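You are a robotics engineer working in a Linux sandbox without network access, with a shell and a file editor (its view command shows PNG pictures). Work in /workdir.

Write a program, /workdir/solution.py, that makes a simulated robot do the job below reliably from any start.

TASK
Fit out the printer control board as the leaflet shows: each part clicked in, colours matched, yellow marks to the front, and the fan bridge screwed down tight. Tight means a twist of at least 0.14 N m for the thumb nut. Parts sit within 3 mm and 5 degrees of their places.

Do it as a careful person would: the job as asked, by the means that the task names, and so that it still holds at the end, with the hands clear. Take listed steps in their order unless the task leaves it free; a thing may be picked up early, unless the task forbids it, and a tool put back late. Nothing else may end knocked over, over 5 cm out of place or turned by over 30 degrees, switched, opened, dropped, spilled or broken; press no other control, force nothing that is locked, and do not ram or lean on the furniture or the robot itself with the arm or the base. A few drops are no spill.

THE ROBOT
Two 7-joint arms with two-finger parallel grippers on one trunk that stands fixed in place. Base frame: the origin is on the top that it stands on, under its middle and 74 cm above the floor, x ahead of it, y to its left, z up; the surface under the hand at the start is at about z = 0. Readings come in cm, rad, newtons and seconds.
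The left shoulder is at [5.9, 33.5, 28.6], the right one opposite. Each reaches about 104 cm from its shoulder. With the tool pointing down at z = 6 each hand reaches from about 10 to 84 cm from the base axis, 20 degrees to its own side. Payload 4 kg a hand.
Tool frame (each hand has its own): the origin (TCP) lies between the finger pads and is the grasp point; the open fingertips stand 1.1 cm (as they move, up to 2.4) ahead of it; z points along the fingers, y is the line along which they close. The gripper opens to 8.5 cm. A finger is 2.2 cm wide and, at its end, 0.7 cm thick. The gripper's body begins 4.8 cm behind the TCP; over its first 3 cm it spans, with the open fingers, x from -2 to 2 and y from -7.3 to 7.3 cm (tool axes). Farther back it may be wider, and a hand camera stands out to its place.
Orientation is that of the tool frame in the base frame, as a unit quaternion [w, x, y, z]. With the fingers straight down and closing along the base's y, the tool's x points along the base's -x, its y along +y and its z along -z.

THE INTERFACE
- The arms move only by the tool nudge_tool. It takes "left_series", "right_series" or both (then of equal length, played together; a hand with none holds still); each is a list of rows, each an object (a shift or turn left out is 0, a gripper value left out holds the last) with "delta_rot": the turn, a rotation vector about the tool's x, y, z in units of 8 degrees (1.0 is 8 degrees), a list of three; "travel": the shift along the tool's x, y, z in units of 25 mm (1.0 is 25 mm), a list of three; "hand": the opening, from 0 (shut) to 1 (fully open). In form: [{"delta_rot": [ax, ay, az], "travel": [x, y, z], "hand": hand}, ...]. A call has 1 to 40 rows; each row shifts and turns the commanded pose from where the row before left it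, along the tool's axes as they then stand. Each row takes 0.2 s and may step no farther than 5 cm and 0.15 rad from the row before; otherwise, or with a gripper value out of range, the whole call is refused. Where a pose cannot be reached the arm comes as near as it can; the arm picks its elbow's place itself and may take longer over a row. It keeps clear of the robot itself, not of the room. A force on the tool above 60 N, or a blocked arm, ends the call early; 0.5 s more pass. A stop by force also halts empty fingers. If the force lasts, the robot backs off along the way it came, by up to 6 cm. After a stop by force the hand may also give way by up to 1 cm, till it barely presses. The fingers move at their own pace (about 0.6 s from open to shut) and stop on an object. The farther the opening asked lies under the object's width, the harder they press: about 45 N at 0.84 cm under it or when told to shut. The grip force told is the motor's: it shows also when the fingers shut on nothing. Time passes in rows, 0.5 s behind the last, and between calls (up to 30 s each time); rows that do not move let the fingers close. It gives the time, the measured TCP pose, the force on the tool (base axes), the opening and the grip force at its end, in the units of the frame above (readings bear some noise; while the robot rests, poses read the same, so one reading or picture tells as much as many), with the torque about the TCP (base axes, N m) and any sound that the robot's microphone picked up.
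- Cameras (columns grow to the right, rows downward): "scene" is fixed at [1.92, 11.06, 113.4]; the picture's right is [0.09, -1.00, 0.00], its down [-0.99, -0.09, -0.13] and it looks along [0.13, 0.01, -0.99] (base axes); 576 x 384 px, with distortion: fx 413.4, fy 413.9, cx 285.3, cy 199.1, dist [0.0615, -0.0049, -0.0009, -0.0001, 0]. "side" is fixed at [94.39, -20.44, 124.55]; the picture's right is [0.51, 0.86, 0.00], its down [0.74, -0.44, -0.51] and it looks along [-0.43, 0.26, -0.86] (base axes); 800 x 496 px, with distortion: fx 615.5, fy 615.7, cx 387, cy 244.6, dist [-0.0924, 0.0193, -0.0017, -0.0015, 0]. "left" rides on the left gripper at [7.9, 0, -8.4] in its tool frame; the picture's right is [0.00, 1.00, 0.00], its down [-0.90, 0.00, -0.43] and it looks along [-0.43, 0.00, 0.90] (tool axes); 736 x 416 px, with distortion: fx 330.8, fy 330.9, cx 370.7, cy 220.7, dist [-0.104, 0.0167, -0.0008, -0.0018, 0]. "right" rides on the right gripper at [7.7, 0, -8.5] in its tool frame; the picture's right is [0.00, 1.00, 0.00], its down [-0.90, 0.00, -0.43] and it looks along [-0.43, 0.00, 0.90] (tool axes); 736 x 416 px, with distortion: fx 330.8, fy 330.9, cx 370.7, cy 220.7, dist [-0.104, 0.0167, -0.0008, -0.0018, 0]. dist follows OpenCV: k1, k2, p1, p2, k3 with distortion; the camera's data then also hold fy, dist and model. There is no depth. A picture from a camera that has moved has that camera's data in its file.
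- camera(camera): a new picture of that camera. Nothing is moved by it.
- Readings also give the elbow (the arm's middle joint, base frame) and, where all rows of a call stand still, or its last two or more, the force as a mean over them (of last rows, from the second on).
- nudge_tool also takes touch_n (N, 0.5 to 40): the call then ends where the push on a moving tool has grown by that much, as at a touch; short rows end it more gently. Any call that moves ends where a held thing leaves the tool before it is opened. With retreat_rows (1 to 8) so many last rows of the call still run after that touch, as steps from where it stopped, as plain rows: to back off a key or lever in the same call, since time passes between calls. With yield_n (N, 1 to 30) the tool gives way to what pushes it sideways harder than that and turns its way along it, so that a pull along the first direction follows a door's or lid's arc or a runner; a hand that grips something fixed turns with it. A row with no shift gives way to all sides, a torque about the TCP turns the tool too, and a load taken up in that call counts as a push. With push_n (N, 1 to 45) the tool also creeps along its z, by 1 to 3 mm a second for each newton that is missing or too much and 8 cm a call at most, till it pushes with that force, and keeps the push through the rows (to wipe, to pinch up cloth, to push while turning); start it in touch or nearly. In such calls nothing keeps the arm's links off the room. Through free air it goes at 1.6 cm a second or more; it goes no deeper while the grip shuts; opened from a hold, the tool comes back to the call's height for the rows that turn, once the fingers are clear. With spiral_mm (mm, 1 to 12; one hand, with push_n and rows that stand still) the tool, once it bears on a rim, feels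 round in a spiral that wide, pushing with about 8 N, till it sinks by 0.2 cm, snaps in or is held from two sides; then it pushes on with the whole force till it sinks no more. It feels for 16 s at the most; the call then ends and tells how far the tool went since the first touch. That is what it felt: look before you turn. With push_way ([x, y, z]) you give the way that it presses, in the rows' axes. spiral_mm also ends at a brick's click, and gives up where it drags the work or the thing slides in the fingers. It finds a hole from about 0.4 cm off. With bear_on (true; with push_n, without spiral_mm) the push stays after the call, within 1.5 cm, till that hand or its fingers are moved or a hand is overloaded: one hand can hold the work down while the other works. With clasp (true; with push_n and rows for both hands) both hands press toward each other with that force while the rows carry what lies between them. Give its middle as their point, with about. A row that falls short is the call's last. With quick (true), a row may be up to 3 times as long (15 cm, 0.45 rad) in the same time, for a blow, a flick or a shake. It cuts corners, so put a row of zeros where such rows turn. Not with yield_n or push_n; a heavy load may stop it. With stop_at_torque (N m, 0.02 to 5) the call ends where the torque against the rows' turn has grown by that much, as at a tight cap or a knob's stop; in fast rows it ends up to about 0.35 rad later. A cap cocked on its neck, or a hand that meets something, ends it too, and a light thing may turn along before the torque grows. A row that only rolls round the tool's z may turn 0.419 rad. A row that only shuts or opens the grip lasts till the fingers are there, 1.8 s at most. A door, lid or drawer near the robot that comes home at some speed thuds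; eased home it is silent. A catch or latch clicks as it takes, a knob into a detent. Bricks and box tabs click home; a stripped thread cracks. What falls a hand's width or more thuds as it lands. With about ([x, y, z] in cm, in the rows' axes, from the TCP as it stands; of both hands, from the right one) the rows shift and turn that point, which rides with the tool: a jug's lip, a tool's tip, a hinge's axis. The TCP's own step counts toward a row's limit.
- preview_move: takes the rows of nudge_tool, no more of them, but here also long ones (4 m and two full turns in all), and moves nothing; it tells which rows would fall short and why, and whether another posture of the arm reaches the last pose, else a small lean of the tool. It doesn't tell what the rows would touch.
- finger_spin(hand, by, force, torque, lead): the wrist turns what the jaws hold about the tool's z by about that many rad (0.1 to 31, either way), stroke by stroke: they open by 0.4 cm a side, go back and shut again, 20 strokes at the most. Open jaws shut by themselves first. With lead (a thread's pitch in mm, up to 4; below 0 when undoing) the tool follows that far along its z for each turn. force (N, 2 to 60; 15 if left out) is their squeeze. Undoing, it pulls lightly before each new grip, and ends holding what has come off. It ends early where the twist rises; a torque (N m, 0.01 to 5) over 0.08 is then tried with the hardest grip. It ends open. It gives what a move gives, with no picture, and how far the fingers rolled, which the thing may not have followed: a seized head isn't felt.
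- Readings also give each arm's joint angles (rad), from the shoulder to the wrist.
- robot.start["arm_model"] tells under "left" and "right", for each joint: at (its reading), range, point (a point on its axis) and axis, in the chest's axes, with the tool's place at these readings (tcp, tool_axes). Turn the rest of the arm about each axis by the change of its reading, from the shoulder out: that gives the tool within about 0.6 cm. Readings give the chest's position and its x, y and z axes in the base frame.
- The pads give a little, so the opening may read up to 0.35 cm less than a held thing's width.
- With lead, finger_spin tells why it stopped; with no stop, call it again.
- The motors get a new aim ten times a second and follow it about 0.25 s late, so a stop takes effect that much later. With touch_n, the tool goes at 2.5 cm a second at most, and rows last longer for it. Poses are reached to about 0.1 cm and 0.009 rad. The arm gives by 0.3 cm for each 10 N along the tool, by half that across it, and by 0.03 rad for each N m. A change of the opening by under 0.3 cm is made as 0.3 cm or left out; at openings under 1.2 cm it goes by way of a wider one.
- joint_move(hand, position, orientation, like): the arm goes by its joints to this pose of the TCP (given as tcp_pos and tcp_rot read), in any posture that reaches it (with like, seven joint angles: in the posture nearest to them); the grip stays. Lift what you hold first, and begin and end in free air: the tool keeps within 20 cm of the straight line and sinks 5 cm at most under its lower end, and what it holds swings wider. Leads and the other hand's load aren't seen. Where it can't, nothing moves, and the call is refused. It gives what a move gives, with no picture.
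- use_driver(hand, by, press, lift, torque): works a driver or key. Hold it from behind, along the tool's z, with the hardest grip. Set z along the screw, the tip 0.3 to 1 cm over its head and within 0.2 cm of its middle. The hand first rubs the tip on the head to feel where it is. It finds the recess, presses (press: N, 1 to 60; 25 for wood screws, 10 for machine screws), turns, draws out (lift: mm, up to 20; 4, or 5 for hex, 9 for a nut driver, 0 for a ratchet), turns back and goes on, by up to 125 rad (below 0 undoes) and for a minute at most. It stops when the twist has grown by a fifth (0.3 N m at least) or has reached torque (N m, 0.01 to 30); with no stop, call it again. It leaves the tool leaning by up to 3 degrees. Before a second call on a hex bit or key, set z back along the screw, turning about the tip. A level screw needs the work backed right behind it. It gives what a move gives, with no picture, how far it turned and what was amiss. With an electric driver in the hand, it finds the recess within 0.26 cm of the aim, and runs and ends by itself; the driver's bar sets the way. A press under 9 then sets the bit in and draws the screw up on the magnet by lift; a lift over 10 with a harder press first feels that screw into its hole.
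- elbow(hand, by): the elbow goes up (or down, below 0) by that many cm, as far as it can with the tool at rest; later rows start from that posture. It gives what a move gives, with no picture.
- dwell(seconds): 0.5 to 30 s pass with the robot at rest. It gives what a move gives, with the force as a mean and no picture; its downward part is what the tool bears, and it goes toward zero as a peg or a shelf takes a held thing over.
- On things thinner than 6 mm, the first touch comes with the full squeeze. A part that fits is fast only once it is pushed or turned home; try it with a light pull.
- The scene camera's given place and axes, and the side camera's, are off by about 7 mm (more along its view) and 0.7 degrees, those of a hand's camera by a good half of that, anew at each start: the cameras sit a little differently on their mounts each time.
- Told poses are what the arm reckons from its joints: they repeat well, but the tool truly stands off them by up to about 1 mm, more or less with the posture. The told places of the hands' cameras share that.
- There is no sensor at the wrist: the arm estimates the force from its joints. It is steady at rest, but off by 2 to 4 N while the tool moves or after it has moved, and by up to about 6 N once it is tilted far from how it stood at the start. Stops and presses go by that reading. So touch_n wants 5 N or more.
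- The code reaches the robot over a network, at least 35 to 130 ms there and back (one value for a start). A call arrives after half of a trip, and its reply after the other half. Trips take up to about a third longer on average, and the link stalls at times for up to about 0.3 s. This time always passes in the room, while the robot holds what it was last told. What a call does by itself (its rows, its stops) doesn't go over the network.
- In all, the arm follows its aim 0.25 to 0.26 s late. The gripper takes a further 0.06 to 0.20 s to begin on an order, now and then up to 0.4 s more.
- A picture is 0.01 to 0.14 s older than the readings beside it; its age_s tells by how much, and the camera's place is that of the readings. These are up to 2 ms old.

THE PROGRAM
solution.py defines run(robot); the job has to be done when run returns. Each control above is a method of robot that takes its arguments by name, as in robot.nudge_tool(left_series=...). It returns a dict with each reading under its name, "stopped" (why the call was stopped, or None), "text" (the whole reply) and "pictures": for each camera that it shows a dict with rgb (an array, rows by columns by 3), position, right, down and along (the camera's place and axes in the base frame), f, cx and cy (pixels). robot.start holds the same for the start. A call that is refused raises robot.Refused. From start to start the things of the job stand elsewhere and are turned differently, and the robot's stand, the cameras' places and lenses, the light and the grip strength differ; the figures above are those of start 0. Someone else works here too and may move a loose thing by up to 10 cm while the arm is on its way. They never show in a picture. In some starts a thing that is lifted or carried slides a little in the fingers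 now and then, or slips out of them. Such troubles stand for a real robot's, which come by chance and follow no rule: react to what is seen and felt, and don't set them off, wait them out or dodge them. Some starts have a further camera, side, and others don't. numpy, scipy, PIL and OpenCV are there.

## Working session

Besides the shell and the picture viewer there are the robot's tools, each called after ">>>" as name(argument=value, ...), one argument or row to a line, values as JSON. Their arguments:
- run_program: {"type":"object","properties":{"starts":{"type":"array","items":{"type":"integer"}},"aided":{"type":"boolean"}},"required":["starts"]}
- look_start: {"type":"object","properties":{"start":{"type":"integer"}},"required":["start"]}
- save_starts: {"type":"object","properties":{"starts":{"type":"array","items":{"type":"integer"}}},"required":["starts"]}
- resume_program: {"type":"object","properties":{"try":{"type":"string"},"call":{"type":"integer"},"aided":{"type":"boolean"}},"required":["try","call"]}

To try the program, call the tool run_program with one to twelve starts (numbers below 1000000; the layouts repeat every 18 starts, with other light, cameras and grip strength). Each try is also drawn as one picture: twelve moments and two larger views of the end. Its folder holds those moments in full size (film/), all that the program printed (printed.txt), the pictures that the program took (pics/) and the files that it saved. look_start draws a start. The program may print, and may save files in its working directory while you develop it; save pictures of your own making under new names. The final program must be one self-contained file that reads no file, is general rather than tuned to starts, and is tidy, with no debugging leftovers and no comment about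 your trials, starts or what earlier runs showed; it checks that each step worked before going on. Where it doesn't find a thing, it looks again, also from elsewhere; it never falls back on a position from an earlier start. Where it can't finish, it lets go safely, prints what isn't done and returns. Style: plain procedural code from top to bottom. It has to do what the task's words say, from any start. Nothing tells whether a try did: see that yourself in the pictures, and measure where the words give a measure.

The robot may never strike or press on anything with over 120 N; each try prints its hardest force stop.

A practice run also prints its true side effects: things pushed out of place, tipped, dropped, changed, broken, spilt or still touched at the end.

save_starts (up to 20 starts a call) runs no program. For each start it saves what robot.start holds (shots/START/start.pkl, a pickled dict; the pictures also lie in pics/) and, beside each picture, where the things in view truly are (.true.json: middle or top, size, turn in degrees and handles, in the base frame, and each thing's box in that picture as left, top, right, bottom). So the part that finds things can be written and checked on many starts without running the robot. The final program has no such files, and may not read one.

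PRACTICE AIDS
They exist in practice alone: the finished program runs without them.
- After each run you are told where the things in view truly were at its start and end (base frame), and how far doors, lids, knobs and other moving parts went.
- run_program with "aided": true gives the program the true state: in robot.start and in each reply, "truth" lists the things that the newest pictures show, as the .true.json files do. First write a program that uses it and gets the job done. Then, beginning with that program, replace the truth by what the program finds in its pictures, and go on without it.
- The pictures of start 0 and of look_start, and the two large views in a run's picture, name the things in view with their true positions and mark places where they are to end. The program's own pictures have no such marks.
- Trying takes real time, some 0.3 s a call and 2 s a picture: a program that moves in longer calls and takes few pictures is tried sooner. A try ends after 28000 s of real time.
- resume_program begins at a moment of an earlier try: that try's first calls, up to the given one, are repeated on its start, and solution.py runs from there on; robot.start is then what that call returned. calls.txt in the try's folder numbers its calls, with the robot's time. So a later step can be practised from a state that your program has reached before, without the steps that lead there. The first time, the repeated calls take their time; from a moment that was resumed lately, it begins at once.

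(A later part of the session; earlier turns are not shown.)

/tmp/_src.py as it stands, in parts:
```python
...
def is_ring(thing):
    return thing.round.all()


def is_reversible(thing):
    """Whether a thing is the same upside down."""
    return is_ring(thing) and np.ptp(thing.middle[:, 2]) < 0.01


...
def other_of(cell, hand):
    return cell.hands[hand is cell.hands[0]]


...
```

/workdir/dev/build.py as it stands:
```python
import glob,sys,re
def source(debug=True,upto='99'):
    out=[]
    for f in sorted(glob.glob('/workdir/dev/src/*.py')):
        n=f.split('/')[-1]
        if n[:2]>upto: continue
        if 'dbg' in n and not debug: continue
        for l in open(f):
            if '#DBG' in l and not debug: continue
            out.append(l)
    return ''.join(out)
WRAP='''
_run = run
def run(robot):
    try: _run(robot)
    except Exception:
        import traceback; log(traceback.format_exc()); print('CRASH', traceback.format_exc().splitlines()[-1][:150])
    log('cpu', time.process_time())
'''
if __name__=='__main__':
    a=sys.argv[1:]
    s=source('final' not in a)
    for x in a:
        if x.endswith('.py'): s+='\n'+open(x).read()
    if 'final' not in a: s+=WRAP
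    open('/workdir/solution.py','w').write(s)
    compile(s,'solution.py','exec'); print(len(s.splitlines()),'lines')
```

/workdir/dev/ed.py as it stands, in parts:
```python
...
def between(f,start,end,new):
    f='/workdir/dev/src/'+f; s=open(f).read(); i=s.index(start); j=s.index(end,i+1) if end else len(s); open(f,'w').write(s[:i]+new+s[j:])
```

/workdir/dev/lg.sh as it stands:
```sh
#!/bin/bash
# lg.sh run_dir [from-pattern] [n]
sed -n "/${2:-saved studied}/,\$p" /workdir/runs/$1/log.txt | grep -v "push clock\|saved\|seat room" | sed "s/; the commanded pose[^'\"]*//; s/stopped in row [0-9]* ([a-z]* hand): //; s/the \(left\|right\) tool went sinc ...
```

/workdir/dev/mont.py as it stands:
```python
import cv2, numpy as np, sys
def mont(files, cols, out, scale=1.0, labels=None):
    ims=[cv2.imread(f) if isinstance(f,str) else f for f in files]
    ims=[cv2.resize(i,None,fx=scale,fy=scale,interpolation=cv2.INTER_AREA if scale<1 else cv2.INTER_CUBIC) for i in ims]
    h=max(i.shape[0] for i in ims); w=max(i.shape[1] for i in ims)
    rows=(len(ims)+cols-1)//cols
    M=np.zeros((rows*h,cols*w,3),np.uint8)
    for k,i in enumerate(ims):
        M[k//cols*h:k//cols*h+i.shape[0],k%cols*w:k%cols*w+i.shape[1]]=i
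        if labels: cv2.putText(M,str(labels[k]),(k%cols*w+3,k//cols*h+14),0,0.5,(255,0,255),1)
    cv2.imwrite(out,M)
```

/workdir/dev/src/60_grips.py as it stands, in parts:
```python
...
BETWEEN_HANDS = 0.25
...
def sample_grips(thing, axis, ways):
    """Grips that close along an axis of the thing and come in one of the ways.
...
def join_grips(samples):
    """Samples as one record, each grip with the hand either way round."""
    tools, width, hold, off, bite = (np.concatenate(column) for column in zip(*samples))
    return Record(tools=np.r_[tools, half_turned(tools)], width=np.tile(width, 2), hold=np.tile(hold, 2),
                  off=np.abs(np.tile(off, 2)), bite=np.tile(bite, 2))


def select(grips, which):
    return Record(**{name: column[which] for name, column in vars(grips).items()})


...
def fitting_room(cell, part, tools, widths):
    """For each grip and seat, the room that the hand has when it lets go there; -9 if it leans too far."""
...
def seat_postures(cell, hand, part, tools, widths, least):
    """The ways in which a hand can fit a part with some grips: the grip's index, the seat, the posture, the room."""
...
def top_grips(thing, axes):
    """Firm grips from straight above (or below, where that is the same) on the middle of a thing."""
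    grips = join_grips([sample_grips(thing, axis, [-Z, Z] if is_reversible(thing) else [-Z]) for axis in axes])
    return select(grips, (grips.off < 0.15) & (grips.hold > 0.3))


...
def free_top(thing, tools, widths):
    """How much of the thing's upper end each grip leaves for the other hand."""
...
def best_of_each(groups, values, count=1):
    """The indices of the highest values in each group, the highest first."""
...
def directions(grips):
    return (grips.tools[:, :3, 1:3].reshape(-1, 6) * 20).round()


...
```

```bash
cd /workdir/dev; cat > /tmp/e.py <<'EOF'
from ed import *
f='src/60_grips.py'
between(f,'def top_grips(thing, axes):','def free_top(','''def top_grips(thing, axes):
    """Firm grips from straight above (or below, where that is the same) on the middle of a thing's upper end."""
    grips = join_grips([sample_grips(thing, axis, [-Z, Z] if is_reversible(thing) else [-Z]) for axis in axes])
    grips.value = 3 * np.minimum(grips.hold, 0.9) + 2 * np.minimum(grips.bite, 0.35) + \\
        np.minimum(grips.bite, 0.9) - grips.off
    return select(grips, (grips.off < 0.15) & (grips.hold > 0.3) & (grips.bite < 1.5))


def fitting_grips(cell, hand, part, grips):
    """Of some grips, the best one in each direction with which a hand can fit the part."""
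    room = fitting_room(cell, part, grips.tools, grips.width).max(1, initial=-9)
    grips.value = grips.value + 2 * np.minimum(room, 0.3)
    grips = select(grips, room > 0.12)
    grips = select(grips, best_of_each(np.c_[directions(grips), grips.bite > 0.55], grips.value))
    grips = select(grips, np.unique(seat_postures(cell, hand, part, grips.tools, grips.width, 0.12).grip))
    return select(grips, best_of_each(directions(grips), grips.value)[:3])


def can_fit(cell, hand, part):
    """Whether a hand gets to a part's place with the part taken from above."""
    grips = top_grips(part.thing, [X] if is_ring(part.thing) else [X, Y])
    return len(fitting_grips(cell, hand, part, select(grips, grips.bite < 0.75)).value) > 0


''')
between(f,'    room = fitting_room(cell, part, grips.tools, grips.width).max(1, initial=-9)\n    grips.value = 3 * np.minimum(grips.hold, 0.9) + 2 * np.minimum(grips.bite, 0.35) + np.minimum(grips.bite, 0.9) + ','def plan_hand_over','''    grips.value += 2 * apart + 0.6 * (grips.tools[:, :3, 0] @ given[:3, 2] < -0.5)
    return fitting_grips(cell, other_of(cell, giver), part, select(grips, apart > BETWEEN_HANDS - 0.03))


''')
EOF
cat ed.py; python3 /tmp/e.py 2>&1 || PYTHONPATH=. python3 /tmp/e.py; sed -n '/^def top_grips/,/^def free_top/p;/^def taking_grips/,/^def plan_hand_over/p' src/60_grips.py; head -30 lib.py
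```

```text
def sub(f,a,b,n=1):
    f='/workdir/dev/src/'+f; s=open(f).read(); assert s.count(a)>=1,(f,a); open(f,'w').write(s.replace(a,b) if n==0 else s.replace(a,b,n))
def between(f,start,end,new):
    f='/workdir/dev/src/'+f; s=open(f).read(); i=s.index(start); j=s.index(end,i+1) if end else len(s); open(f,'w').write(s[:i]+new+s[j:])
Traceback (most recent call last):
  File "/tmp/e.py", line 1, in <module>
    from ed import *
ModuleNotFoundError: No module named 'ed'
def top_grips(thing, axes):
    """Firm grips from straight above (or below, where that is the same) on the middle of a thing."""
    grips = join_grips([sample_grips(thing, axis, [-Z, Z] if is_reversible(thing) else [-Z]) for axis in axes])
    return select(grips, (grips.off < 0.15) & (grips.hold > 0.3))


def can_fit(cell, hand, part):
    """Whether a hand gets to a part's place with the part taken from above."""
    grips = top_grips(part.thing, [X] if is_ring(part.thing) else [X, Y])
    grips = select(grips, best_of_each(directions(grips), -np.abs(grips.bite - 0.6)))
    return len(seat_postures(cell, hand, part, grips.tools, grips.width, 0.1).grip) > 0


def free_top(thing, tools, widths):
def taking_grips(cell, giver):
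    """The best few grips in which the other hand can take a held part and fit it."""
    part, given = giver.held, inverse(giver.held.in_hand)
    grips = top_grips(part.thing, [unit(given[:3, 1] * [1, 1, 0] + 1e-6 * X)] if is_ring(part.thing) else [X, Y])
    fingers = [(finger_shape(giver.gap), given)]
    apart = np.minimum(*(hand_clearance(grips.tools, grips.width + more, fingers, False) for more in (0, 1.2)))
    room = fitting_room(cell, part, grips.tools, grips.width).max(1, initial=-9)
    grips.value = 3 * np.minimum(grips.hold, 0.9) + 2 * np.minimum(grips.bite, 0.35) + np.minimum(grips.bite, 0.9) + \
        2 * apart + 2 * np.minimum(room, 0.3) - grips.off + 0.6 * (grips.tools[:, :3, 0] @ given[:3, 2] < -0.5)
    grips = select(grips, (apart > BETWEEN_HANDS - 0.03) & (room > 0.12))
    grips = select(grips, best_of_each(np.c_[directions(grips), grips.bite > 0.55], grips.value))
    ways = seat_postures(cell, other_of(cell, giver), part, grips.tools, grips.width, 0.12)
    grips = select(grips, np.unique(ways.grip))
    return select(grips, best_of_each(directions(grips), grips.value)[:3])


def plan_hand_over(cell, giver):
import sys,pickle,time,json,glob,os
sys.path.insert(0,'/workdir/dev')
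from build import source
open('/tmp/_src.py','w').write(source())
exec(compile(source(),'/tmp/_src.py','exec'))
from mont import mont
np.set_printoptions(precision=3,suppress=True,linewidth=170)
def Rq(q): return Rotation.from_quat([q[1],q[2],q[3],q[0]]).as_matrix()
def bgr(im): return np.ascontiguousarray((im if im.dtype==np.uint8 else (np.clip(im,0,1)*255).astype(np.uint8))[:,:,::-1])
def overlay(view,thing,frame,size=None,out=400,step=0.06,color=(255,0,255),gamma=.8):
    cam=camera_pose(view); eye=cam[:3,3]
    s,pl,_=edge_points(thing,carry(inverse(frame),eye),step)
    P=carry(frame,thing.middle[s]+thing.half[s]*pl)
    vis=paint_along(thing,frame,eye,unit(P-eye),view.hiders)[0]>np.linalg.norm(P-eye,axis=1)-.03
    px,d=project(view,P); ok=in_picture(view,px,d,-20); px,vis=(px[ok],vis[ok]) if ok.any() else (px,vis)
    c=(px.min(0)+px.max(0))/2; w=size or (px.max(0)-px.min(0)).max()*1.35+10
    k=out/w; M=np.array([[-k,0,out/2+k*c[0]],[0,-k,out/2+k*c[1]]])
    im=cv2.warpAffine(bgr((view.image/255.)**gamma),M,(out,out),flags=cv2.INTER_CUBIC)
    for u in px[vis]@M[:,:2].T+M[:,2]:
        if 0<=u[0]<out-1 and 0<=u[1]<out-1: im[int(round(u[1])),int(round(u[0]))]=color
    return im
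def load_dump(path):
    out=[]
    with open(path if path.endswith('.pkl') else path+'/dump.pkl','rb') as f:
        while True:
            try: out.append(pickle.load(f))
            except EOFError: break
    return out
def unpack(d,mounts=None):
    v=Record(**d)Traceback (most recent call last):
  File "/tmp/e.py", line 3, in <module>
    between(f,'def top_grips(thing, axes):','def free_top(','''def top_grips(thing, axes):
    ~~~~~~~^^^^^^^^^^^^^^^^^^^^^^^^^^^^^^^^^^^^^^^^^^^^^^^^^^^^^^^^^^^^^^^^^^^^^^^^^^^^^^^
        """Firm grips from straight above (or below, where that is the same) on the middle of a thing's upper end."""
        ^^^^^^^^^^^^^^^^^^^^^^^^^^^^^^^^^^^^^^^^^^^^^^^^^^^^^^^^^^^^^^^^^^^^^^^^^^^^^^^^^^^^^^^^^^^^^^^^^^^^^^^^^^^^^
    ...<21 lines>...
    
    
    ''')
    ^^^^
  File "/workdir/dev/ed.py", line 4, in between
    f='/workdir/dev/src/'+f; s=open(f).read(); i=s.index(start); j=s.index(end,i+1) if end else len(s); open(f,'w').write(s[:i]+new+s[j:])
                               ~~~~^^^
FileNotFoundError: [Errno 2] No such file or directory: '/workdir/dev/src/src/60_grips.py'
```

```bash
cd /workdir/dev; cat src/70_handle.py src/90_run.py t_full.py
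```

```text
# ---------------------------------------------------------------- handling parts

def squared_up(thing, frame):
    """A ring's pose with its x level; other poses as they are."""
    if not is_ring(thing):
        return frame
    axis = frame[:3, 2]
    level = unit(np.cross(Z if abs(axis[2]) < 0.999 else Y, axis))
    rot = np.stack([level, np.cross(axis, level), axis], 1)
    return pose(rot, carry(frame, middle_of(thing)) - rot @ middle_of(thing))


def is_convincing(fit):
    return fit is not None and min(fit.colours, fit.edges) > 0.2 and fit.colours + 2 * fit.edges > 1.7


def look_for(cell, part):
    """Find a part anew from close by, or forget its place if it is not there. Gives the hand that looked."""
    centre = centre_of(part)
    hand, views = look_at(cell, centre, (19, 25, 33))
    known, fit = known_things(cell, part), None
    if views and part.name == "fan bridge":
        fit = locate_bridge(part.thing, views, table_map(views, known), known)
    elif views:
        fit = locate_part(part.thing, views, centre, 0.7, known, part.frame)
    if fit: log("   looked", hand.name, len(views), carry(fit.frame, middle_of(part.thing)), "tilt", np.arccos(fit.frame[2, 2].clip(-1, 1)) / DEG, "colours", fit.colours, "edges", fit.edges); dump("fit", dict(what="looked", name=part.name, frame=fit.frame, n=len(views)))  #DBG
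    if is_convincing(fit):
        part.frame = squared_up(part.thing, fit.frame)
    else:
        part.ruled_out.append(centre)
        forget(part, centre)
    return hand


def closeups_of(thing, frame, views, known, more):
    radius = np.linalg.norm(np.subtract(*bounds(thing))) / 2 + more
    return [evidence(view, carry(frame, middle_of(thing)), radius, known) for view in views]


def refit(thing, frame, views, closeups, known, spread, axes):
    """A fit close to a known pose."""
    return judge(thing, *fit_edges(thing, frame, views, (6, 4, 2, 2), edge_step(thing), spread, axes, known), closeups)


def moved_like(thing, frame, fit, share=1.0):
    """The shift that takes a thing's middle from a pose to that of a fit, or a share of it."""
    return pose(at=share * (carry(fit.frame, middle_of(thing)) - carry(frame, middle_of(thing))))


def grip(cell, hand, width):
    """Shut the fingers; whether they stop on something of about that width."""
    set_gap(cell, hand, 0)
    log("   grip", hand.name, hand.gap, "for", width)  #DBG
    return max(width - 0.4, 0.15) < hand.gap < width + 0.3


def let_go(cell, hand, more):
    hand.held = None
    set_gap(cell, hand, hand.gap + more)


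def close_in(cell, hand, target):
    """Bring the open fingers round a part from just behind; whether they get there without meeting anything."""
    slide(cell, hand, target @ shift(z=-2.4), target @ shift(z=-1.6), step=1.2)
    if slide(cell, hand, target, step=0.3, touch_n=9)["stopped"]:
        log("   touched", (inverse(target) @ hand.tool)[:3, 3], hand.force)  #DBG
        slide(cell, hand, hand.tool @ shift(z=-0.1))
        return is_near(hand.tool, target, 0.3, 0.05)
    settle(cell, hand, target)
    return True


def shove(cell, part):
    """Push a part that cannot be gripped where it lies a little way toward the open."""
    for hand, posture, (above, start, _, end) in plan_shove(cell, part):
        set_gap(cell, hand, 0)
        if go(cell, hand, posture, above, onward=[start, end]) and not rows_fall_short(cell, hand, [start, end]):
            if not slide(cell, hand, start, step=0.4, touch_n=9)["stopped"]:
                slide(cell, hand, end, step=0.5, touch_n=10)
                way = unit((end - start)[:3, 3])
                part.frame = pose(at=way * max((hand.tool - start)[:3, 3] @ way - 0.5, 0)) @ part.frame
            part.failed_grips = []
            log("   shoved to", centre_of(part))  #DBG
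            slide(cell, hand, shift(z=3) @ hand.tool @ shift(z=-0.5), step=1.0)
            return


def pick_up(cell, part):
    """Look at a part, grip it and lift it."""
    looker = look_for(cell, part)
    if part.frame is None:
        return
    for hand, posture, tool, width, opening in plan_pick(cell, part, looker):
        target = part.frame @ tool
        part.failed_grips.append(tool)
        set_gap(cell, hand, opening)
        if go(cell, hand, posture, target @ shift(z=-3), onward=[target]) and not rows_fall_short(cell, hand, [target]):
            break
    else:
        log("   NO PICK")  #DBG
        shove(cell, part)
        return
    views, known = [take_view(cell, hand)], known_things(cell, part)
    fit = refit(part.thing, part.frame, views, closeups_of(part.thing, part.frame, views, known, 0.8), known,
                [0.3, 0.3, 0.005, 0.003, 0.003, 0.05], np.eye(3))
    log("   before grip", (fit.frame - part.frame)[:3, 3], fit.colours, fit.edges); dump("fit", dict(what="before", name=part.name, frame=fit.frame, n=1))  #DBG
    target = moved_like(part.thing, part.frame, fit) @ target
    if fit.colours < 2 and not is_convincing(fit):
        return
    if close_in(cell, hand, target) and grip(cell, hand, width):
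        hand.held, part.in_hand = part, inverse(hand.tool) @ target @ inverse(tool)
        part.in_hand[1, 3], part.misses = inverse(tool)[1, 3], 0
        lift = entry_height(part) + 1.5 if np.linalg.norm((seats(cell, part)[0] - part.frame)[:2, 3]) < 1 else 0
        slide(cell, hand, shift(z=1.2) @ hand.tool, shift(z=max(lift, 4)) @ hand.tool, step=0.7)
        see_in_hand(cell, hand)
    else:
        set_gap(cell, hand, max(opening, hand.gap + 0.5))
        slide(cell, hand, target @ shift(z=-3))


def locate_held(thing, tool, in_hand, views, known, turns, slack):
    """The best fit of a held thing, which may have slid between the pads or be turned in one of the given ways.

    The slack is how far the views' cameras may be off from the hand that holds it."""
    middle = middle_of(thing)
    closeups = closeups_of(thing, tool @ in_hand, views, known, 1.5)
    for closeup in closeups:
        closeup.gain = np.maximum(closeup.gain, 0.6 * closeup.gain[:, [BLACK]])
    usual = surface_of(thing)[2].sum(1).mean() * sum(c.weight * c.share for c in closeups) + 1e-6

    def charge(frames):
        apart = np.linalg.norm(carry(frames, middle[None])[:, 0] - carry(in_hand, middle), axis=1)
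        return 0.4 * apart ** 2 + 2 * angle_between(frames[:, :3, :3], in_hand[:3, :3]) ** 2

    slid = climb(lambda frames: region_score(thing, tool @ frames, closeups)[0] / usual - charge(frames),
                 np.tile(in_hand, (4, 1, 1)), middle, [0.3, 0, 0.3, 0, 0.2, 0], 1)[0][:1]
    guesses = [(in_hand, 0.02, 0.01, 0.7), (slid[0], 0.1, 0.05, -charge(slid)[0])]
    guesses += [(in_hand @ pose(rot), 0.02, 0.01, 0.0) for rot in turns]
    fits = []
    for guess, depth, pitch, bonus in guesses:
        spread = np.array([0.15, 0.02, depth, 0.005, pitch, 0.005]) + slack * np.repeat([1, 0.04], 3)
        fits.append(refit(thing, tool @ guess, views, closeups, known, spread, tool[:3, :3]))
        fits[-1].value += bonus
    fit = max(fits, key=lambda f: f.value)
    change = inverse(tool) @ fit.frame @ inverse(in_hand)  #DBG
    log("   offered" if slack else "   in hand", carry(inverse(tool) @ fit.frame, middle) - carry(in_hand, middle), turn_vector(change[:3, :3]) / DEG, "colours", fit.colours, "edges", fit.edges, np.array([f.value for f in fits]))  #DBG
    return fit


def see_in_hand(cell, hand):
    """Take a view and find in it how the held part sits between the fingers."""
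    part, view = hand.held, take_view(cell, hand)
    fit = locate_held(part.thing, hand.tool, part.in_hand, [view], known_things(cell), [], 0.0)
    dump("fit", dict(what="held", name=part.name, frame=fit.frame, prior=part.in_hand, n=1))  #DBG
    if fit.colours > 0.3 and fit.edges > 0.3:
        part.in_hand = inverse(hand.tool) @ fit.frame


def hand_over(cell, giver):
    """Pass a part to the other hand, which takes it by its top. False if there is no way to do so."""
    part, taker = giver.held, other_of(cell, giver)
    for frame, tool, width, giving, taking in plan_hand_over(cell, giver):
        if go(cell, giver, giving, frame @ inverse(part.in_hand)):
            set_gap(cell, taker, width + 2.5)
            if go(cell, taker, taking, frame @ tool @ WATCHING, onward=[frame @ tool], may_shoo=False):
                break
    else:
        return False
    views, frame = [take_view(cell, taker)], giver.tool @ part.in_hand
    slide(cell, taker, frame @ tool @ shift(z=-2.8))
    views.append(take_view(cell, taker))
    fit = locate_held(part.thing, giver.tool, part.in_hand, views, known_things(cell),
                      yaws(4)[1:] if len(part.turns) == 1 else [], 0.25)
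    dump("fit", dict(what="offered", name=part.name, frame=fit.frame, prior=part.in_hand, n=2))  #DBG
    if not is_like(part.thing, fit.frame, frame, 0.45, 0.12):
        part.in_hand, part.misses = inverse(giver.tool) @ fit.frame, part.misses + 1
        slide(cell, taker, taker.tool @ shift(z=-4))
        return True
    target = moved_like(part.thing, frame, fit, 0.55) @ frame @ tool
    set_gap(cell, taker, width + 1.2)
    if close_in(cell, taker, target) and grip(cell, taker, width):
        let_go(cell, giver, max(np.ptp(corners_of(part.thing) @ part.in_hand[1, :3]) - giver.gap, 0) + 1.2)
        taker.held, part.in_hand = part, inverse(taker.tool) @ target @ inverse(tool)
        part.in_hand[1, 3] = inverse(tool)[1, 3]
        slide(cell, giver, giver.tool @ shift(z=-5), step=1.0)
        see_in_hand(cell, taker)
    else:
        part.misses += 1
        set_gap(cell, taker, max(width, taker.gap) + 1.2)
        slide(cell, taker, target @ shift(z=-6))
    return True


def set_down(cell, hand):
    """Put the held part on a free spot of the table, as nearly upright as the grip allows."""
    part, things = hand.held, obstacles(cell)
    tool, balls, options = inverse(part.in_hand), hand_balls(hand.gap + 0.9), []
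    spots = open_spots(cell, 0.0, 5)
    for way in resting_ways(part.thing):
        rots = yaws(8) @ turn_onto(way, -Z)
        if tool[:3, 2] @ way > np.cos(58 * DEG):
            frames = pose(rots, spots[:, None] + (corners_of(part.thing) @ way).max() * Z).reshape(-1, 4, 4)
            sunk = max(0.0, 0.1 - hand_clearance(frames[:1] @ tool, np.array([hand.gap]), [])[0])
            targets = shift(z=sunk) @ frames @ tool
            free = room_clearance(things, carry(targets, balls[:, :3]), balls[:, 3], False) > 1
            upright = abs(way[2]) if is_reversible(part.thing) else -way[2]
            options.append((hand, shift(z=3) @ targets[free], 4 * (1 - upright) + 30 * sunk))
    if go_to_best(cell, [option for option in options if len(option[1])])[0]:
        slide(cell, hand, shift(z=-3.1) @ hand.tool, step=0.3, touch_n=7)
    else:
        slide(cell, hand, shift(z=-hand.tool[2, 3]) @ hand.tool, step=0.4, touch_n=7)
    part.frame, part.failed_grips = hand.tool @ part.in_hand, []
    log("   set down", centre_of(part))  #DBG
    let_go(cell, hand, 1.2)
    slide(cell, hand, hand.tool @ shift(z=-4), step=1.0)


# ---------------------------------------------------------------- the job

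def stand_clear(cell):
    """Put down whatever is still held and lift both hands well away from the work."""
    for hand in cell.hands:
        try:
            if hand.held is not None:
                set_down(cell, hand)
        except Slipped:
            pass
        spots = np.array([hand.tool[:3, 3] * [1, 1, 0] + [0, hand.side * y, 30] for y in (0, 10, 20)])
        go_to_best(cell, [(hand, pose(upright(hand.tool), spots), 0)])


def run(robot):
    cell = make_cell(robot)
    if study_table(cell):
        for part in cell.parts:
            if not fit_part(cell, part):
                break
    stand_clear(cell)
    undone = [part.name for part in cell.parts if not part.fitted]
    print("Not fitted: " + ", ".join(undone) if undone else "All parts are fitted and both nuts are tight.")
def run(robot):
    cell=make_cell(robot); study_table(cell); save_cell(cell,'studied')
    for part in cell.parts:
        try: ok=fit_part(cell,part)
        except Exception:
            import traceback; log('CRASH',traceback.format_exc()); ok=False
        if not ok:
            log('GAVE UP',part.name)
            for h in cell.hands:
                if h.held is not None: set_down(cell,h)
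            if on_studs(part) and 'nut' not in part.name: break
        save_cell(cell,'after_%d'%cell.parts.index(part))
    stand_clear(cell)
    log('END',[p.name for p in cell.parts if not p.fitted]); print('undone',[p.name for p in cell.parts if not p.fitted])
```

```bash
cd /workdir/dev; export OMP_NUM_THREADS=1; sed -i "s#f='src/60_grips.py'#f='60_grips.py'#" /tmp/e.py; PYTHONPATH=. python3 /tmp/e.py; sed -n '/^def top_grips/,/^def free_top/p;/^def taking_grips/,/^def plan_hand_over/p' src/60_grips.py; (python3 chain.py 11 > /tmp/c1.txt 2>&1 &); sleep 2; python3 chain.py 17; cat /tmp/c1.txt
```

```text
def top_grips(thing, axes):
    """Firm grips from straight above (or below, where that is the same) on the middle of a thing's upper end."""
    grips = join_grips([sample_grips(thing, axis, [-Z, Z] if is_reversible(thing) else [-Z]) for axis in axes])
    grips.value = 3 * np.minimum(grips.hold, 0.9) + 2 * np.minimum(grips.bite, 0.35) + \
        np.minimum(grips.bite, 0.9) - grips.off
    return select(grips, (grips.off < 0.15) & (grips.hold > 0.3) & (grips.bite < 1.5))


def fitting_grips(cell, hand, part, grips):
    """Of some grips, the best one in each direction with which a hand can fit the part."""
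    room = fitting_room(cell, part, grips.tools, grips.width).max(1, initial=-9)
    grips.value = grips.value + 2 * np.minimum(room, 0.3)
    grips = select(grips, room > 0.12)
    grips = select(grips, best_of_each(np.c_[directions(grips), grips.bite > 0.55], grips.value))
    grips = select(grips, np.unique(seat_postures(cell, hand, part, grips.tools, grips.width, 0.12).grip))
    return select(grips, best_of_each(directions(grips), grips.value)[:3])


def can_fit(cell, hand, part):
    """Whether a hand gets to a part's place with the part taken from above."""
    grips = top_grips(part.thing, [X] if is_ring(part.thing) else [X, Y])
    return len(fitting_grips(cell, hand, part, select(grips, grips.bite < 0.75)).value) > 0


def free_top(thing, tools, widths):
def taking_grips(cell, giver):
    """The best few grips in which the other hand can take a held part and fit it."""
    part, given = giver.held, inverse(giver.held.in_hand)
    grips = top_grips(part.thing, [unit(given[:3, 1] * [1, 1, 0] + 1e-6 * X)] if is_ring(part.thing) else [X, Y])
    fingers = [(finger_shape(giver.gap), given)]
    apart = np.minimum(*(hand_clearance(grips.tools, grips.width + more, fingers, False) for more in (0, 1.2)))
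    grips.value += 2 * apart + 0.6 * (grips.tools[:, :3, 0] @ given[:3, 2] < -0.5)
    return fitting_grips(cell, other_of(cell, giver), part, select(grips, apart > BETWEEN_HANDS - 0.03))


def plan_hand_over(cell, giver):
17 lh0.8g2 rh0.8g2 lh0.8g2 lh0.8g3 l42h0.5^g2 rg2 r42Dlh0.5g1 lh0.5g1 lh1.0g2 l42Drg2 r r r r lh0.8 40s
```

```bash
cd /workdir/dev; W=200 ./lg.sh 018_start104 "==== processor" 75
```

```text
[2617] ==== processor module
[2622] looked left 2 [52.75 32.18 0.65] tilt 0.00 colours 2.96 edges 0.74
[2622] pick plan left value 8.65 hold 0.54 bite 0.37 direct 5.00 pass 0.00 w 4.45 5.55 lean 0.00 jaw [ 0. -1. 0.] way [ 0. 0. -1.] 8
[2631] before grip [ 0.04 -0.03 0. ] 3.04 0.77
[2639] grip left 4.49 for 4.45
[2641] in hand [ 0.08 -0.01 0. ] [ 0.02 -0. 0.05] colours 2.07 edges 0.67 [3.77 3.04]
[2651] board seen [-0.05 -0.03 -0.01] [ 0. -0. 0.14] 0.60
[2655] push 8 {} sank 0.36 [-0.4 2.6 5.8]
[2655] gauge -0.01 at [ 0.9 -2.2 0.62]
[2661] push 7 {} sank 0.23 [2.4 1.7 5.4]
[2668] reply {'stopped': 'it sank and bears again, or is held from two sides', 'went': [0.03, 0.06, -0.14]}
[2669] push 13 {'spiral_mm': 2.5} sank 0.23 [-1.9 0.5 3.2]
[2670] push 13 {} sank 0.00 [-3. 1.6 11. ]
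[2672] push 19 {} sank 0.10 [-4. 2.1 17.9]
[2672] sunk to [-0.09 -0.05 0.3 ] of 0.62 clicks 0
[2676] in hand [-0.08 -0.01 -0.01] [ 0.21 0.05 -0.2 ] colours 2.71 edges 0.58 [4.28 3.79]
[2679] board seen [-0.04 -0.02 -0.01] [ 0. -0. 0.13] 0.58
[2683] push 8 {} sank 0.36 [1.1 0. 3.4]
[2683] gauge -0.03 at [ 0.9 -2.2 0.62]
[2689] push 7 {} sank 0.43 [1.4 3.8 6.4]
[2690] push 13 {} sank 0.11 [ 1.5 5.2 11.9]
[2692] push 19 {} sank 0.51 [ 0.8 7.4 11.8]
[2692] sunk to [-0.15 -0.07 -0.11] of 0.62 clicks 0
[2699] reply {'stopped': "the force on the tool changed by as much as was asked's line, as far along as the tool got"}
[2701] push 20 {} sank 0.10 [-1.3 3.4 19.9]
[2702] push 30 {} sank 0.09 [-3.1 6.3 30.9]
[2704] push 40 {} sank 0.01 [-4.4 5.4 38.6]
[2704] pressed [ 0.07 -0.02 0.32] [-4.4 5.4 38.6] 0
[2709] looked left 2 [34.46 15.73 2.7 ] tilt 9.93 colours 1.92 edges 0.82
[2709] pick plan left value 8.23 hold 0.54 bite 0.37 direct 5.00 pass 0.00 w 4.45 5.55 lean 9.93 jaw [0. 1. 0.] way [-0. -0. -1.] 8
[2722] before grip [-0.12 -0.18 0. ] 1.49 0.57
[2727] grip left 4.51 for 4.45
[2730] in hand [ 0.17 -0.06 -0.01] [ 0.13 -0.27 -0.2 ] colours 1.77 edges 0.68 [3.5 3.04]
[2732] board seen [-0.01 0.03 -0. ] [ 0. -0. 0.06] 0.61
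[2736] push 8 {} sank 0.38 [-0.2 3.1 8.1]
[2736] gauge 0.01 at [ 0.9 -1.1 0.62]
[2744] push 7 {} sank 0.27 [-0.8 0.2 4.7]
[2749] reply {'stopped': 'it sank and bears again, or is held from two sides', 'went': [-0.18, 0.14, -0.7]}
[2750] push 13 {'spiral_mm': 2.5} sank 0.69 [-0.9 1. 3.8]
[2751] push 13 {} sank 0.01 [-1.8 1.4 11.9]
[2753] push 19 {} sank 0.00 [-2.8 1.9 17.8]
[2753] sunk to [ 0.2 -0.16 -0.05] of 0.62 clicks 0
[2761] reply {'stopped': "the force on the tool changed by as much as was asked's line, as far along as the tool got"}
[2762] push 20 {} sank 0.03 [-2.9 3.7 18.2]
[2764] push 30 {} sank 0.02 [-4.7 4.7 29.3]
[2766] push 40 {} sank 0.00 [-6.3 5.7 40.4]
[2766] pressed [ 0.03 -0.04 0.05] [-6.3 5.7 40.4] 0
[2772] looked left 2 [34.16 15.47 2.45] tilt 0.98 colours 2.10 edges 0.81
[2772] pick plan left value 6.92 hold 0.54 bite 0.37 direct 5.00 pass 0.00 w 4.45 5.55 lean 0.98 jaw [0. 1. 0.] way [-0. -0. -1.] 8
[2781] before grip [-0.07 -0.07 0. ] 2.39 0.56
[2787] grip left 4.51 for 4.45
[2789] in hand [ 0.16 -0.06 -0.01] [ 0.13 -0.23 -0.24] colours 1.91 edges 0.66 [3.59 3.05]
[2791] board seen [ 0. 0.03 -0.01] [ 0. -0. 0.08] 0.61
[2796] push 8 {} sank 0.43 [1.6 1.6 3.2]
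[2796] gauge -0.04 at [ 0.9 -1.1 0.62]
[2802] push 7 {} sank 0.31 [-0.1 1.4 4.1]
[2813] reply {'stopped': 'it sank and bears again, or is held from two sides', 'went': [-0.17, 0.07, -0.3]}
[2814] push 13 {'spiral_mm': 2.5} sank 0.30 [0.2 0.8 3.1]
[2816] push 13 {} sank 0.01 [-1.8 2.1 14.1]
[2817] push 19 {} sank 0.48 [-1.6 2.7 12.2]
[2817] sunk to [-0.06 -0.23 -0.19] of 0.62 clicks 0
[2825] reply {'stopped': "the force on the tool changed by as much as was asked's line, as far along as the tool got"}
[2826] push 20 {} sank 0.11 [-3.9 2.5 19.9]
[2828] push 30 {} sank 0.12 [-5.7 3.5 29.2]
[2829] push 40 {} sank 0.02 [-7.6 4.3 40.1]
[2829] pressed [-0.02 -0.05 0.25] [-7.6 4.3 40.1] 0
[2835] looked left 2 [34.34 15.69 2.68] tilt 7.57 colours 1.69 edges 0.82
[2835] pick plan left value 6.76 hold 0.54 bite 0.37 direct 5.00 pass 0.00 w 4.45 5.55 lean 7.57 jaw [ 0. -1. 0.] way [ 0. 0. -1.] 8
[2846] before grip [ 0.05 0.12 -0. ] 1.27 0.68
[2853] grip left 4.49 for 4.45
[2855] in hand [-0.01 -0.02 -0. ] [ 0.11 -0.08 -0.09] colours 2.47 edges 0.68 [4.19 3.55]
[2857] board seen [-0.08 -0.02 -0. ] [ 0. -0. 0.13] 0.59
[2862] push 8 {} sank 0.39 [-0.9 1.6 6.2]
[2862] gauge -0.02 at [ 0.9 -2.2 0.62]
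[2868] push 7 {} sank 0.33 [-1.3 0.2 4.6]
```

```bash
cd /workdir/dev; cat /tmp/c1.txt; cat ins.sh; cat src/05_dbg.py; for s in 101 102 103 104 105 106 107 109 110 111 112 114; do echo == $s; W=200 ./lg.sh 018_start$s "==== processor" 200 | sed '/==== red fuse/,$d' | grep -E "before grip|in hand|board seen|gauge|sunk|pressed|went" | head -12 | cut -c1-130; done
```

```text
11 lh0.8g2 lh0.8g2 lh0.8g2 rh0.8g3 rh0.8g2 lg2 rDrh0.5g1 rh0.5g1 rh1.0g2 rh1.0g1 r r r l rDlDlDL 47s
#!/bin/bash
for d in /workdir/runs/$1_start*; do echo -n "--- ${d##*start}"; grep -h "====\|push \|sunk to\|pressed\|gauge" $d/log.txt | grep -v "push clock" | sed 's/^\[[ 0-9|]*\] *//; s/  */ /g' | awk '/====/{printf "\n%s %s:",$2,substr($3,1,4); next} /gauge/{printf " G%s",$2; next} /push 8 {}/{next} /push/{printf " p%s%s=%s",$2,($3=="{}"?"":"S"),($3=="{}"?$5:$6); next} /sunk/{sub(/sunk to /,""); sub(/of.*clicks/,"c"); printf " %s;",$0; next} /pressed/{printf " P%s;",$NF}' | cut -c1-${W:-260}; echo; done
import pickle, time, os
T0 = time.time(); LOG = []; CLOCK = [0.0]
def log(*a):
    s = ' '.join(np.array2string(x, precision=2, suppress_small=True, max_line_width=200) if isinstance(x, np.ndarray) else ('%.2f' % x if isinstance(x, (float, np.floating)) else str(x)) for x in a)
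    with open('log.txt', 'a') as f: f.write('[%4.0f|%4.0f] %s\n' % (CLOCK[0], time.time() - T0, s))
def log_reply(cell, reply):
    if 'clock' in reply: CLOCK[0] = reply['clock']
    extra = {k: v for k, v in reply.items() if not any(k.endswith(e) for e in ('_tcp_pos', '_tcp_rot', '_contact_force', '_wrist_torque', '_finger_gap', '_gripper_force', 'joint angles', '_elbow')) and k not in ('text', 'clock', 'chest position', 'chest axes', 'truth', 'pictures', 'arm_model') and 'joints allow' not in k and 'mean force' not in k and not k.startswith('stopped in') and v}
    if extra: log('   reply', extra)
    if reply.get('truth'): cell.truth = reply['truth']
def dump(name, obj):
    with open('dump.pkl', 'ab') as f: pickle.dump((name, CLOCK[0], obj), f)
def packview(v):
    d = dict(vars(v)); d['mount'] = v.mount.copy()
    d['hiders'] = [(dict(vars(t), cache={}), f) for t, f in v.hiders]; d.pop('cache', None)
    return d
def save_cell(cell, name):
    def plain(o, memo={}):
        return o
    robot = cell.robot; cell.robot = None
    seeds = [(h.__dict__.pop('seeds', None), h.__dict__.pop('seed_tools', None)) for h in cell.hands]
    with open(name + '.pkl', 'wb') as f: pickle.dump(cell, f)
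    cell.robot = robot
    for h, (a, b) in zip(cell.hands, seeds):
        if a is not None: h.seeds, h.seed_tools = a, b
    log('saved', name, 'calls', CALLS[0])
def load_cell(robot, path):
    cell = pickle.load(open(path, 'rb')); cell.robot = robot
    if robot is not None: note_readings(cell, robot.start)
    return cell
CALLS = [0]
== 101
[2638] before grip [ 0.01 -0.04 0. ] 2.82 0.73
[2649] in hand [ 0.01 0.01 -0.01] [-0.03 0.3 0.14] colours 2.37 edges 0.74 [4.19 3.49]
[2654] board seen [0.02 0. 0. ] [ 0. -0. -0.04] 0.53
[2658] gauge 0.00 at [ 0.9 -2.2 0.62]
[2683] reply {'went': [0.02, 0.0, -0.37]}
[2684] sunk to [-0.09 0.01 0.01] of 0.62 clicks 1
[2694] pressed [-0.01 0.02 -0.08] [-2.4 3.3 20.5] 1
== 102
[2156] before grip [0.01 0.02 0. ] 1.65 0.94
[2163] in hand [-0.03 0.01 -0.01] [ 0.06 -0.51 0.02] colours 1.91 edges 0.93 [4.01 3.25]
[2188] before grip [-0.04 0.01 0. ] 3.05 0.65
[2196] in hand [-0.04 -0. 0. ] [-0.02 -0.08 -0.03] colours 2.18 edges 0.63 [3.84 3.02]
[2214] board seen [ 0.05 -0.02 0.03] [ 0. 0. -0.03] 0.61
[2219] gauge -0.03 at [ 0.9 -2.2 0.62]
[2240] reply {'stopped': 'it sank and bears again, or is held from two sides', 'went': [-0.03, 0.0, -0.41], 'heard': 'snap'}
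[2241] sunk to [ 0.06 -0.01 0.13] of 0.62 clicks 1
[2251] pressed [ 0.06 -0. -0.04] [-3.3 -4.5 19.5] 1
== 103
[1868] before grip [-0.05 0.01 0. ] 1.87 0.97
[1877] in hand [-0.08 0.02 -0.01] [ 0.04 -0.27 0.11] colours 1.80 edges 0.95 [3.93 3.28]
[1909] before grip [-0.05 -0.09 0. ] 2.83 0.66
[1917] in hand [ 0.06 -0.01 0. ] [-0.1 0.01 0.07] colours 2.12 edges 0.62 [3.75 3.07]
[1921] board seen [-0.03 -0.05 0.01] [0. 0. 0.08] 0.58
[1926] gauge -0.00 at [ 0.9 -2.2 0.62]
[1934] sunk to [ 0.01 -0.03 -0.12] of 0.62 clicks 0
[1944] pressed [ 0.16 0.06 -0.08] [-0.1 -4.9 18.5] 1
== 104
[2631] before grip [ 0.04 -0.03 0. ] 3.04 0.77
[2641] in hand [ 0.08 -0.01 0. ] [ 0.02 -0. 0.05] colours 2.07 edges 0.67 [3.77 3.04]
[2651] board seen [-0.05 -0.03 -0.01] [ 0. -0. 0.14] 0.60
[2655] gauge -0.01 at [ 0.9 -2.2 0.62]
[2668] reply {'stopped': 'it sank and bears again, or is held from two sides', 'went': [0.03, 0.06, -0.14]}
[2672] sunk to [-0.09 -0.05 0.3 ] of 0.62 clicks 0
[2676] in hand [-0.08 -0.01 -0.01] [ 0.21 0.05 -0.2 ] colours 2.71 edges 0.58 [4.28 3.79]
[2679] board seen [-0.04 -0.02 -0.01] [ 0. -0. 0.13] 0.58
[2683] gauge -0.03 at [ 0.9 -2.2 0.62]
[2692] sunk to [-0.15 -0.07 -0.11] of 0.62 clicks 0
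[2704] pressed [ 0.07 -0.02 0.32] [-4.4 5.4 38.6] 0
[2722] before grip [-0.12 -0.18 0. ] 1.49 0.57
== 105
[2651] before grip [-0.04 -0.07 0. ] 2.82 0.75
[2661] in hand [-0.05 0.04 -0.01] [ 0.24 0.18 -0.24] colours 2.46 edges 0.72 [4.23 3.48]
[2674] board seen [-0.02 0.08 0.01] [-0. 0. 0.02] 0.56
[2679] gauge -0.01 at [ 0.9 -0.7 0.62]
[2703] reply {'went': [-0.16, -0.01, -0.29]}
[2706] sunk to [ 0.03 -0.17 0.2 ] of 0.62 clicks 0
[2716] pressed [ 0.08 -0.05 0.02] [-2.8 3.2 16.8] 1
== 106
[2658] before grip [-0.04 -0.02 -0. ] 3.45 0.78
[2668] in hand [-0.06 0.03 0.01] [ 0.02 -0.15 0.04] colours 2.11 edges 0.75 [3.94 3.22]
[2673] board seen [-0.06 -0.01 -0.02] [-0. 0. -0.07] 0.54
[2677] gauge 0.01 at [ 0.9 -0.8 0.62]
[2694] reply {'stopped': 'it sank and bears again, or is held from two sides', 'went': [-0.13, -0.17, -0.28]}
[2698] sunk to [ 0.17 -0.12 -0.07] of 0.62 clicks 1
[2708] pressed [-0. -0.04 -0.06] [-4.4 -5.5 19.7] 1
== 107
[2743] before grip [ 0.07 -0.08 0. ] 3.10 0.76
[2753] in hand [ 0.04 0.03 -0.01] [0.05 0.39 0.06] colours 2.51 edges 0.75 [4.33 3.64]
[2760] board seen [-0.01 0.05 -0. ] [ 0. -0. -0.05] 0.60
[2764] gauge 0.03 at [ 0.9 -2.1 0.62]
[2787] reply {'stopped': 'it sank and bears again, or is held from two sides', 'went': [0.01, -0.05, -0.43], 'heard': 'snap'}
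[2788] sunk to [0.08 0.02 0.16] of 0.62 clicks 1
[2797] pressed [-0.02 0.04 -0.02] [-2. -6.4 20.2] 1
== 109
[2410] before grip [ 0.06 -0.04 0. ] 2.83 0.99
[2418] in hand [-0.01 0.01 -0.02] [-0.05 -0.14 0.13] colours 2.72 edges 0.99 [4.91 4.16]
[2443] before grip [-0.01 0.01 0. ] 2.63 0.86
[2452] in hand [ 0.07 0. -0. ] [-0.01 -0.31 -0.04] colours 1.59 edges 0.61 [3.2 2.51]
[2482] before grip [0.04 0.02 0. ] 2.42 0.75
[2491] in hand [ 0.04 -0. -0.01] [-0.19 0.2 0.21] colours 2.03 edges 0.73 [3.83 3.13]
[2504] board seen [ 0.02 -0.03 0. ] [ 0. -0. 0.04] 0.58
[2508] gauge -0.02 at [ 0.9 -2.2 0.62]
[2518] sunk to [ 0.1 -0.03 0.25] of 0.62 clicks 0
[2528] pressed [ 0.06 -0.01 -0. ] [-1.9 -4.8 15. ] 1
== 110
[2697] before grip [-0. -0.02 0. ] 3.18 0.76
[2708] in hand [-0.16 -0.06 -0. ] [-0.03 0.36 -0.02] colours 2.34 edges 0.75 [4.16 3.45]
[2714] board seen [0.03 0.05 0. ] [ 0. -0. 0.03] 0.58
[2719] gauge -0.01 at [ 0.9 -2.2 0.62]
[2742] reply {'stopped': 'it sank and bears again, or is held from two sides', 'went': [-0.17, 0.09, -0.26]}
[2745] sunk to [-0.15 -0.14 0.04] of 0.62 clicks 1
[2754] pressed [ 0.04 -0.09 -0.06] [-3. 1.6 19. ] 1
== 111
[2601] before grip [-0.03 0. 0. ] 3.21 0.75
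[2610] in hand [ 0.14 0.02 -0.01] [-0.06 0.02 0.1 ] colours 2.75 edges 0.74 [4.56 3.83]
[2614] board seen [-0.08 -0.01 0.02] [ 0. -0. 0.02] 0.61
[2618] gauge 0.02 at [ 0.9 -2.2 0.62]
[2629] sunk to [ 0.1 0.09 -0.08] of 0.62 clicks 1
[2639] pressed [-0.01 -0.07 -0.12] [-4. 5.7 19.4] 1
== 112
[2157] before grip [ 0.01 -0.04 0. ] 1.33 0.94
[2167] in hand [-0.19 -0.02 -0.01] [-0.13 -0.35 -0.2 ] colours 1.14 edges 0.92 [3.22 2.49]
[2194] before grip [ 0. -0.02 -0. ] 2.77 0.70
[2202] in hand [-0.08 -0.03 0.01] [-0.1 -0.05 0.02] colours 2.31 edges 0.75 [4.13 3.35]
[2206] board seen [0.01 0.05 0.01] [ 0. -0. -0.04] 0.55
[2211] gauge -0.00 at [ 0.9 -2.2 0.62]
[2224] reply {'stopped': 'it sank and bears again, or is held from two sides', 'went': [-0.16, -0.1, -0.26]}
[2229] sunk to [ 0.12 -0.18 0.36] of 0.62 clicks 0
[2233] in hand [0.01 0. 0. ] [-0.03 0.16 -0.05] colours 1.94 edges 0.63 [3.59 2.86]
[2236] board seen [0. 0.04 0.01] [ 0. -0. -0.04] 0.55
[2241] gauge 0.00 at [ 0.9 -2.2 0.62]
[2252] reply {'stopped': 'it sank and bears again, or is held from two sides', 'went': [-0.12, -0.04, -0.11]}
== 114
[1675] before grip [ 0.01 -0.05 0. ] 3.09 0.77
[1686] in hand [-0.17 0.04 0. ] [ 0.13 0.04 -0.04] colours 2.36 edges 0.73 [4.16 3.41]
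[1698] board seen [0.02 0.04 0.01] [ 0. 0. -0.06] 0.60
[1703] gauge 0.01 at [ 0.9 -0.8 0.62]
[1726] reply {'went': [-0.13, -0.01, -0.43], 'heard': 'snap'}
[1726] sunk to [-0.03 -0.12 0.15] of 0.62 clicks 1
[1735] pressed [ 0.07 0.01 -0.04] [-2.2 2.8 20.8] 1
```

```bash
cd /workdir/dev; export OMP_NUM_THREADS=1; cat mkfits.py show.py; sed -n '30,80p' lib.py; df -h /workdir /tmp | cat; du -sh ../runs/018*
```

```text
from lib import *
# collects all dumped fits with their views and truth into a compact set of files
def true_of(v,name,near):
    key=name.replace('left ','').replace('right ','')
    c=[t for t in (v.get('truth') or []) if key in t['name'] and 'rest' not in t['name']]
    return min(c,key=lambda t:np.linalg.norm(np.array(t['centre'])-near)) if c else None
n=sys.argv[1]; os.makedirs('/tmp/fits',exist_ok=True)
for d in sorted(glob.glob('/workdir/runs/%s_start*'%n)):
    s=int(d.split('start')[-1]); parts={p.name:p for p in make_parts()}
    cell=load_cell(None,d+'/studied.pkl'); M={h.name:h.mount for h in cell.hands}
    V=[];out=[]
    with open(d+'/dump.pkl','rb') as f:
        while True:
            try: nm,c,x=pickle.load(f)
            except EOFError: break
            if nm=='view': V=(V+[x])[-3:]
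            if nm=='fit':
                views=V[-x['n']:]; mid=carry(x['frame'],middle_of(parts[x['name']].thing))
                for v in views: v['mount']=M[v['hand']]
                out.append(dict(x,t=c,s=s,run=n,views=views,true=true_of(views[-1],x['name'],mid),mid=mid))
    pickle.dump(out,open('/tmp/fits/%s_%d.pkl'%(n,s),'wb'))
    pickle.dump([{k:v for k,v in o.items() if k!='views'}|{'tool':o['views'][-1]['tool'],'hand':o['views'][-1]['hand']} for o in out],open('/tmp/fits/%s_%d.small'%(n,s),'wb'))
from lib import *
ims=[];C={}
for a in sys.argv[1:]:
    n,s,ts=a.split(':'); F=get_fits(n,int(s))
    for t in ts.split(','):
        f=near_t(F,float(t))
        for v in f.views:
            im=overlay(v,f.thing,f.frame,out=300,step=.08 if 'bridge' not in f.name else .3); cv2.putText(im,'%s %d %s'%(s,f.t,f.what),(3,14),0,.5,(0,255,255),1); ims.append(im)
        if f.true: print(s,int(f.t),f.what,f.name,'err in tool',(f.views[-1].tool[:3,:3].T@(f.mid-f.true['centre'])).round(2),'tilt est %.0f true %d'%(tilt_of(f.frame),f.true['tilt']))
mont(ims,4,'/tmp/a.png',1)
    v=Record(**d)
    if not hasattr(v,'gain'):
        v.gain=table_gain(v.image,table_gain(v.image,np.ones(3)/255,.2),.09)
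    v.hiders=[(Record(**t),f) for t,f in v.hiders]
    if mounts is not None: v.mount=mounts[v.hand]
    return v
def rundir(s,n='008'): return '/workdir/runs/%s_start%d'%(n,s)
def crop(v,p,size,out=260):
    px,d=project(v,np.array([p],float)); c=px[0]; k=out/(330.8/d[0]*size); M=np.array([[-k,0,out/2+k*c[0]],[0,-k,out/2+k*c[1]]])
    return cv2.warpAffine(bgr(v.image),M,(out,out),flags=cv2.INTER_CUBIC)
def log(*a): print(' '.join(np.array2string(x, precision=3, suppress_small=True, max_line_width=200) if isinstance(x, np.ndarray) else ('%.2f' % x if isinstance(x, (float, np.floating)) else str(x)) for x in a))
def dump(*a): pass
def load_views(s,n='008',mounts=None):
    hands=[Record(name=h,mount=np.zeros(6) if mounts is None else mounts[k].copy()) for k,h in enumerate(('left','right'))]
    V=[unpack(d,{h.name:h.mount for h in hands}) for nm,c,d in load_dump(rundir(s,n)) if nm=='view']
    if not hasattr(V[0],'tool'):
        for h in hands:
            d=np.array([inverse(v.read)@v.told for v in V if v.hand==h.name]); h.camera=pose(Rotation.from_matrix(d[:,:3,:3]).mean().as_matrix(),np.median(d[:,:3,3],0))
            for v in V:
                if v.hand==h.name: v.tool=v.told@inverse(h.camera); v.hiders=[(finger_shape(v.gap),v.tool)]
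    return hands,V
def yaw_of(F): return np.arctan2(F[1,0],F[0,0])/DEG
def kind_shape(n):
    w=n.split()
    if 'driver' in n: return driver_shape(w[0])
    if 'relay' in n: return relay_shape()
    if 'processor' in n: return processor_shape()
    if 'fuse' in n: return fuse_shape(w[0])
    if 'terminal' in n: return terminal_shape(w[0],2.03 if w[0]=='green' else 1.51)
    if 'spacer' in n: return spacer_shape()
    if 'nut' in n: return nut_shape()
    if 'fan' in n: return bridge_shape()
def tilt_of(F): return np.arccos(np.clip(F[2,2],-1,1))/DEG

def ortho(v,F,x,y,z,res=.04):
    g=np.stack(np.meshgrid(np.arange(*x,res),np.arange(y[1],y[0],-res),[z]),-1)[:,:,0]
    return bgr(sample(v.image,project(v,carry(F,g))[0]).astype(np.uint8))

def load_run(s,n,name='studied'):
    cell=load_cell(None,rundir(s,n)+'/%s.pkl'%name)
    V=[unpack(d,{h.name:h.mount for h in cell.hands}) for nm,c,d in load_dump(rundir(s,n)) if nm=='view']
    return cell,V
def show_map(M,on): return np.stack([np.clip(128+60*layer(M,'pale'),0,255),np.clip(80+60*layer(M,'vague'),0,255),on*90],-1).astype(np.uint8)[::-1,::-1].transpose(1,0,2).copy()
def get_fits(n,s):
    F=[Record(**o) for o in pickle.load(open('/tmp/fits/%s_%d.pkl'%(n,s),'rb'))]
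    parts={p.name:p for p in make_parts()}
    for f in F: f.views=[unpack(v) for v in f.views]; f.thing=parts[f.name].thing
    return F
def near_t(F,t): return min(F,key=lambda f:abs(f.t-t))
Filesystem      Size  Used Avail Use% Mounted on
/dev/vda        252G   17G   65G  21% /
/dev/vda        252G   17G   65G  21% /
567M	../runs/018_start101
516M	../runs/018_start102
463M	../runs/018_start103
1.2G	../runs/018_start104
594M	../runs/018_start105
585M	../runs/018_start106
679M	../runs/018_start107
576M	../runs/018_start109
677M	../runs/018_start110
634M	../runs/018_start111
503M	../runs/018_start112
457M	../runs/018_start114
```

```bash
cd /workdir/dev; export OMP_NUM_THREADS=1; time python3 mkfits.py 018; python3 show.py 018:104:2631,2641,2676,2730 018:110:2697,2708 018:111:2601,2610 018:114:1675,1686 018:101:2638,2649
```

```text
104 2631 before processor module err in tool [0.02 0.1  0.05] tilt est 0 true 0
104 2641 held processor module err in tool [-0.02  0.11  0.06] tilt est 0 true 0
104 2676 held processor module err in tool [-0.14  0.06  0.18] tilt est 0 true 2
104 2729 held processor module err in tool [0.01 0.07 0.12] tilt est 10 true 9
110 2697 before processor module err in tool [0.06 0.07 0.05] tilt est 0 true 0
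110 2707 held processor module err in tool [ 0.01  0.11 -0.01] tilt est 0 true 0
111 2601 before processor module err in tool [-0.17  0.14  0.05] tilt est 0 true 0
111 2610 held processor module err in tool [-0.14  0.1  -0.  ] tilt est 0 true 0
114 1675 before processor module err in tool [-0.    0.12  0.05] tilt est 0 true 0
114 1685 held processor module err in tool [ 0.1   0.11 -0.01] tilt est 0 true 0
101 2638 before processor module err in tool [-0.03  0.11  0.05] tilt est 0 true 0
101 2648 held processor module err in tool [0.05 0.18 0.04] tilt est 0 true 0
real	0m27.365s
user	0m7.250s
sys	0m9.164s
```

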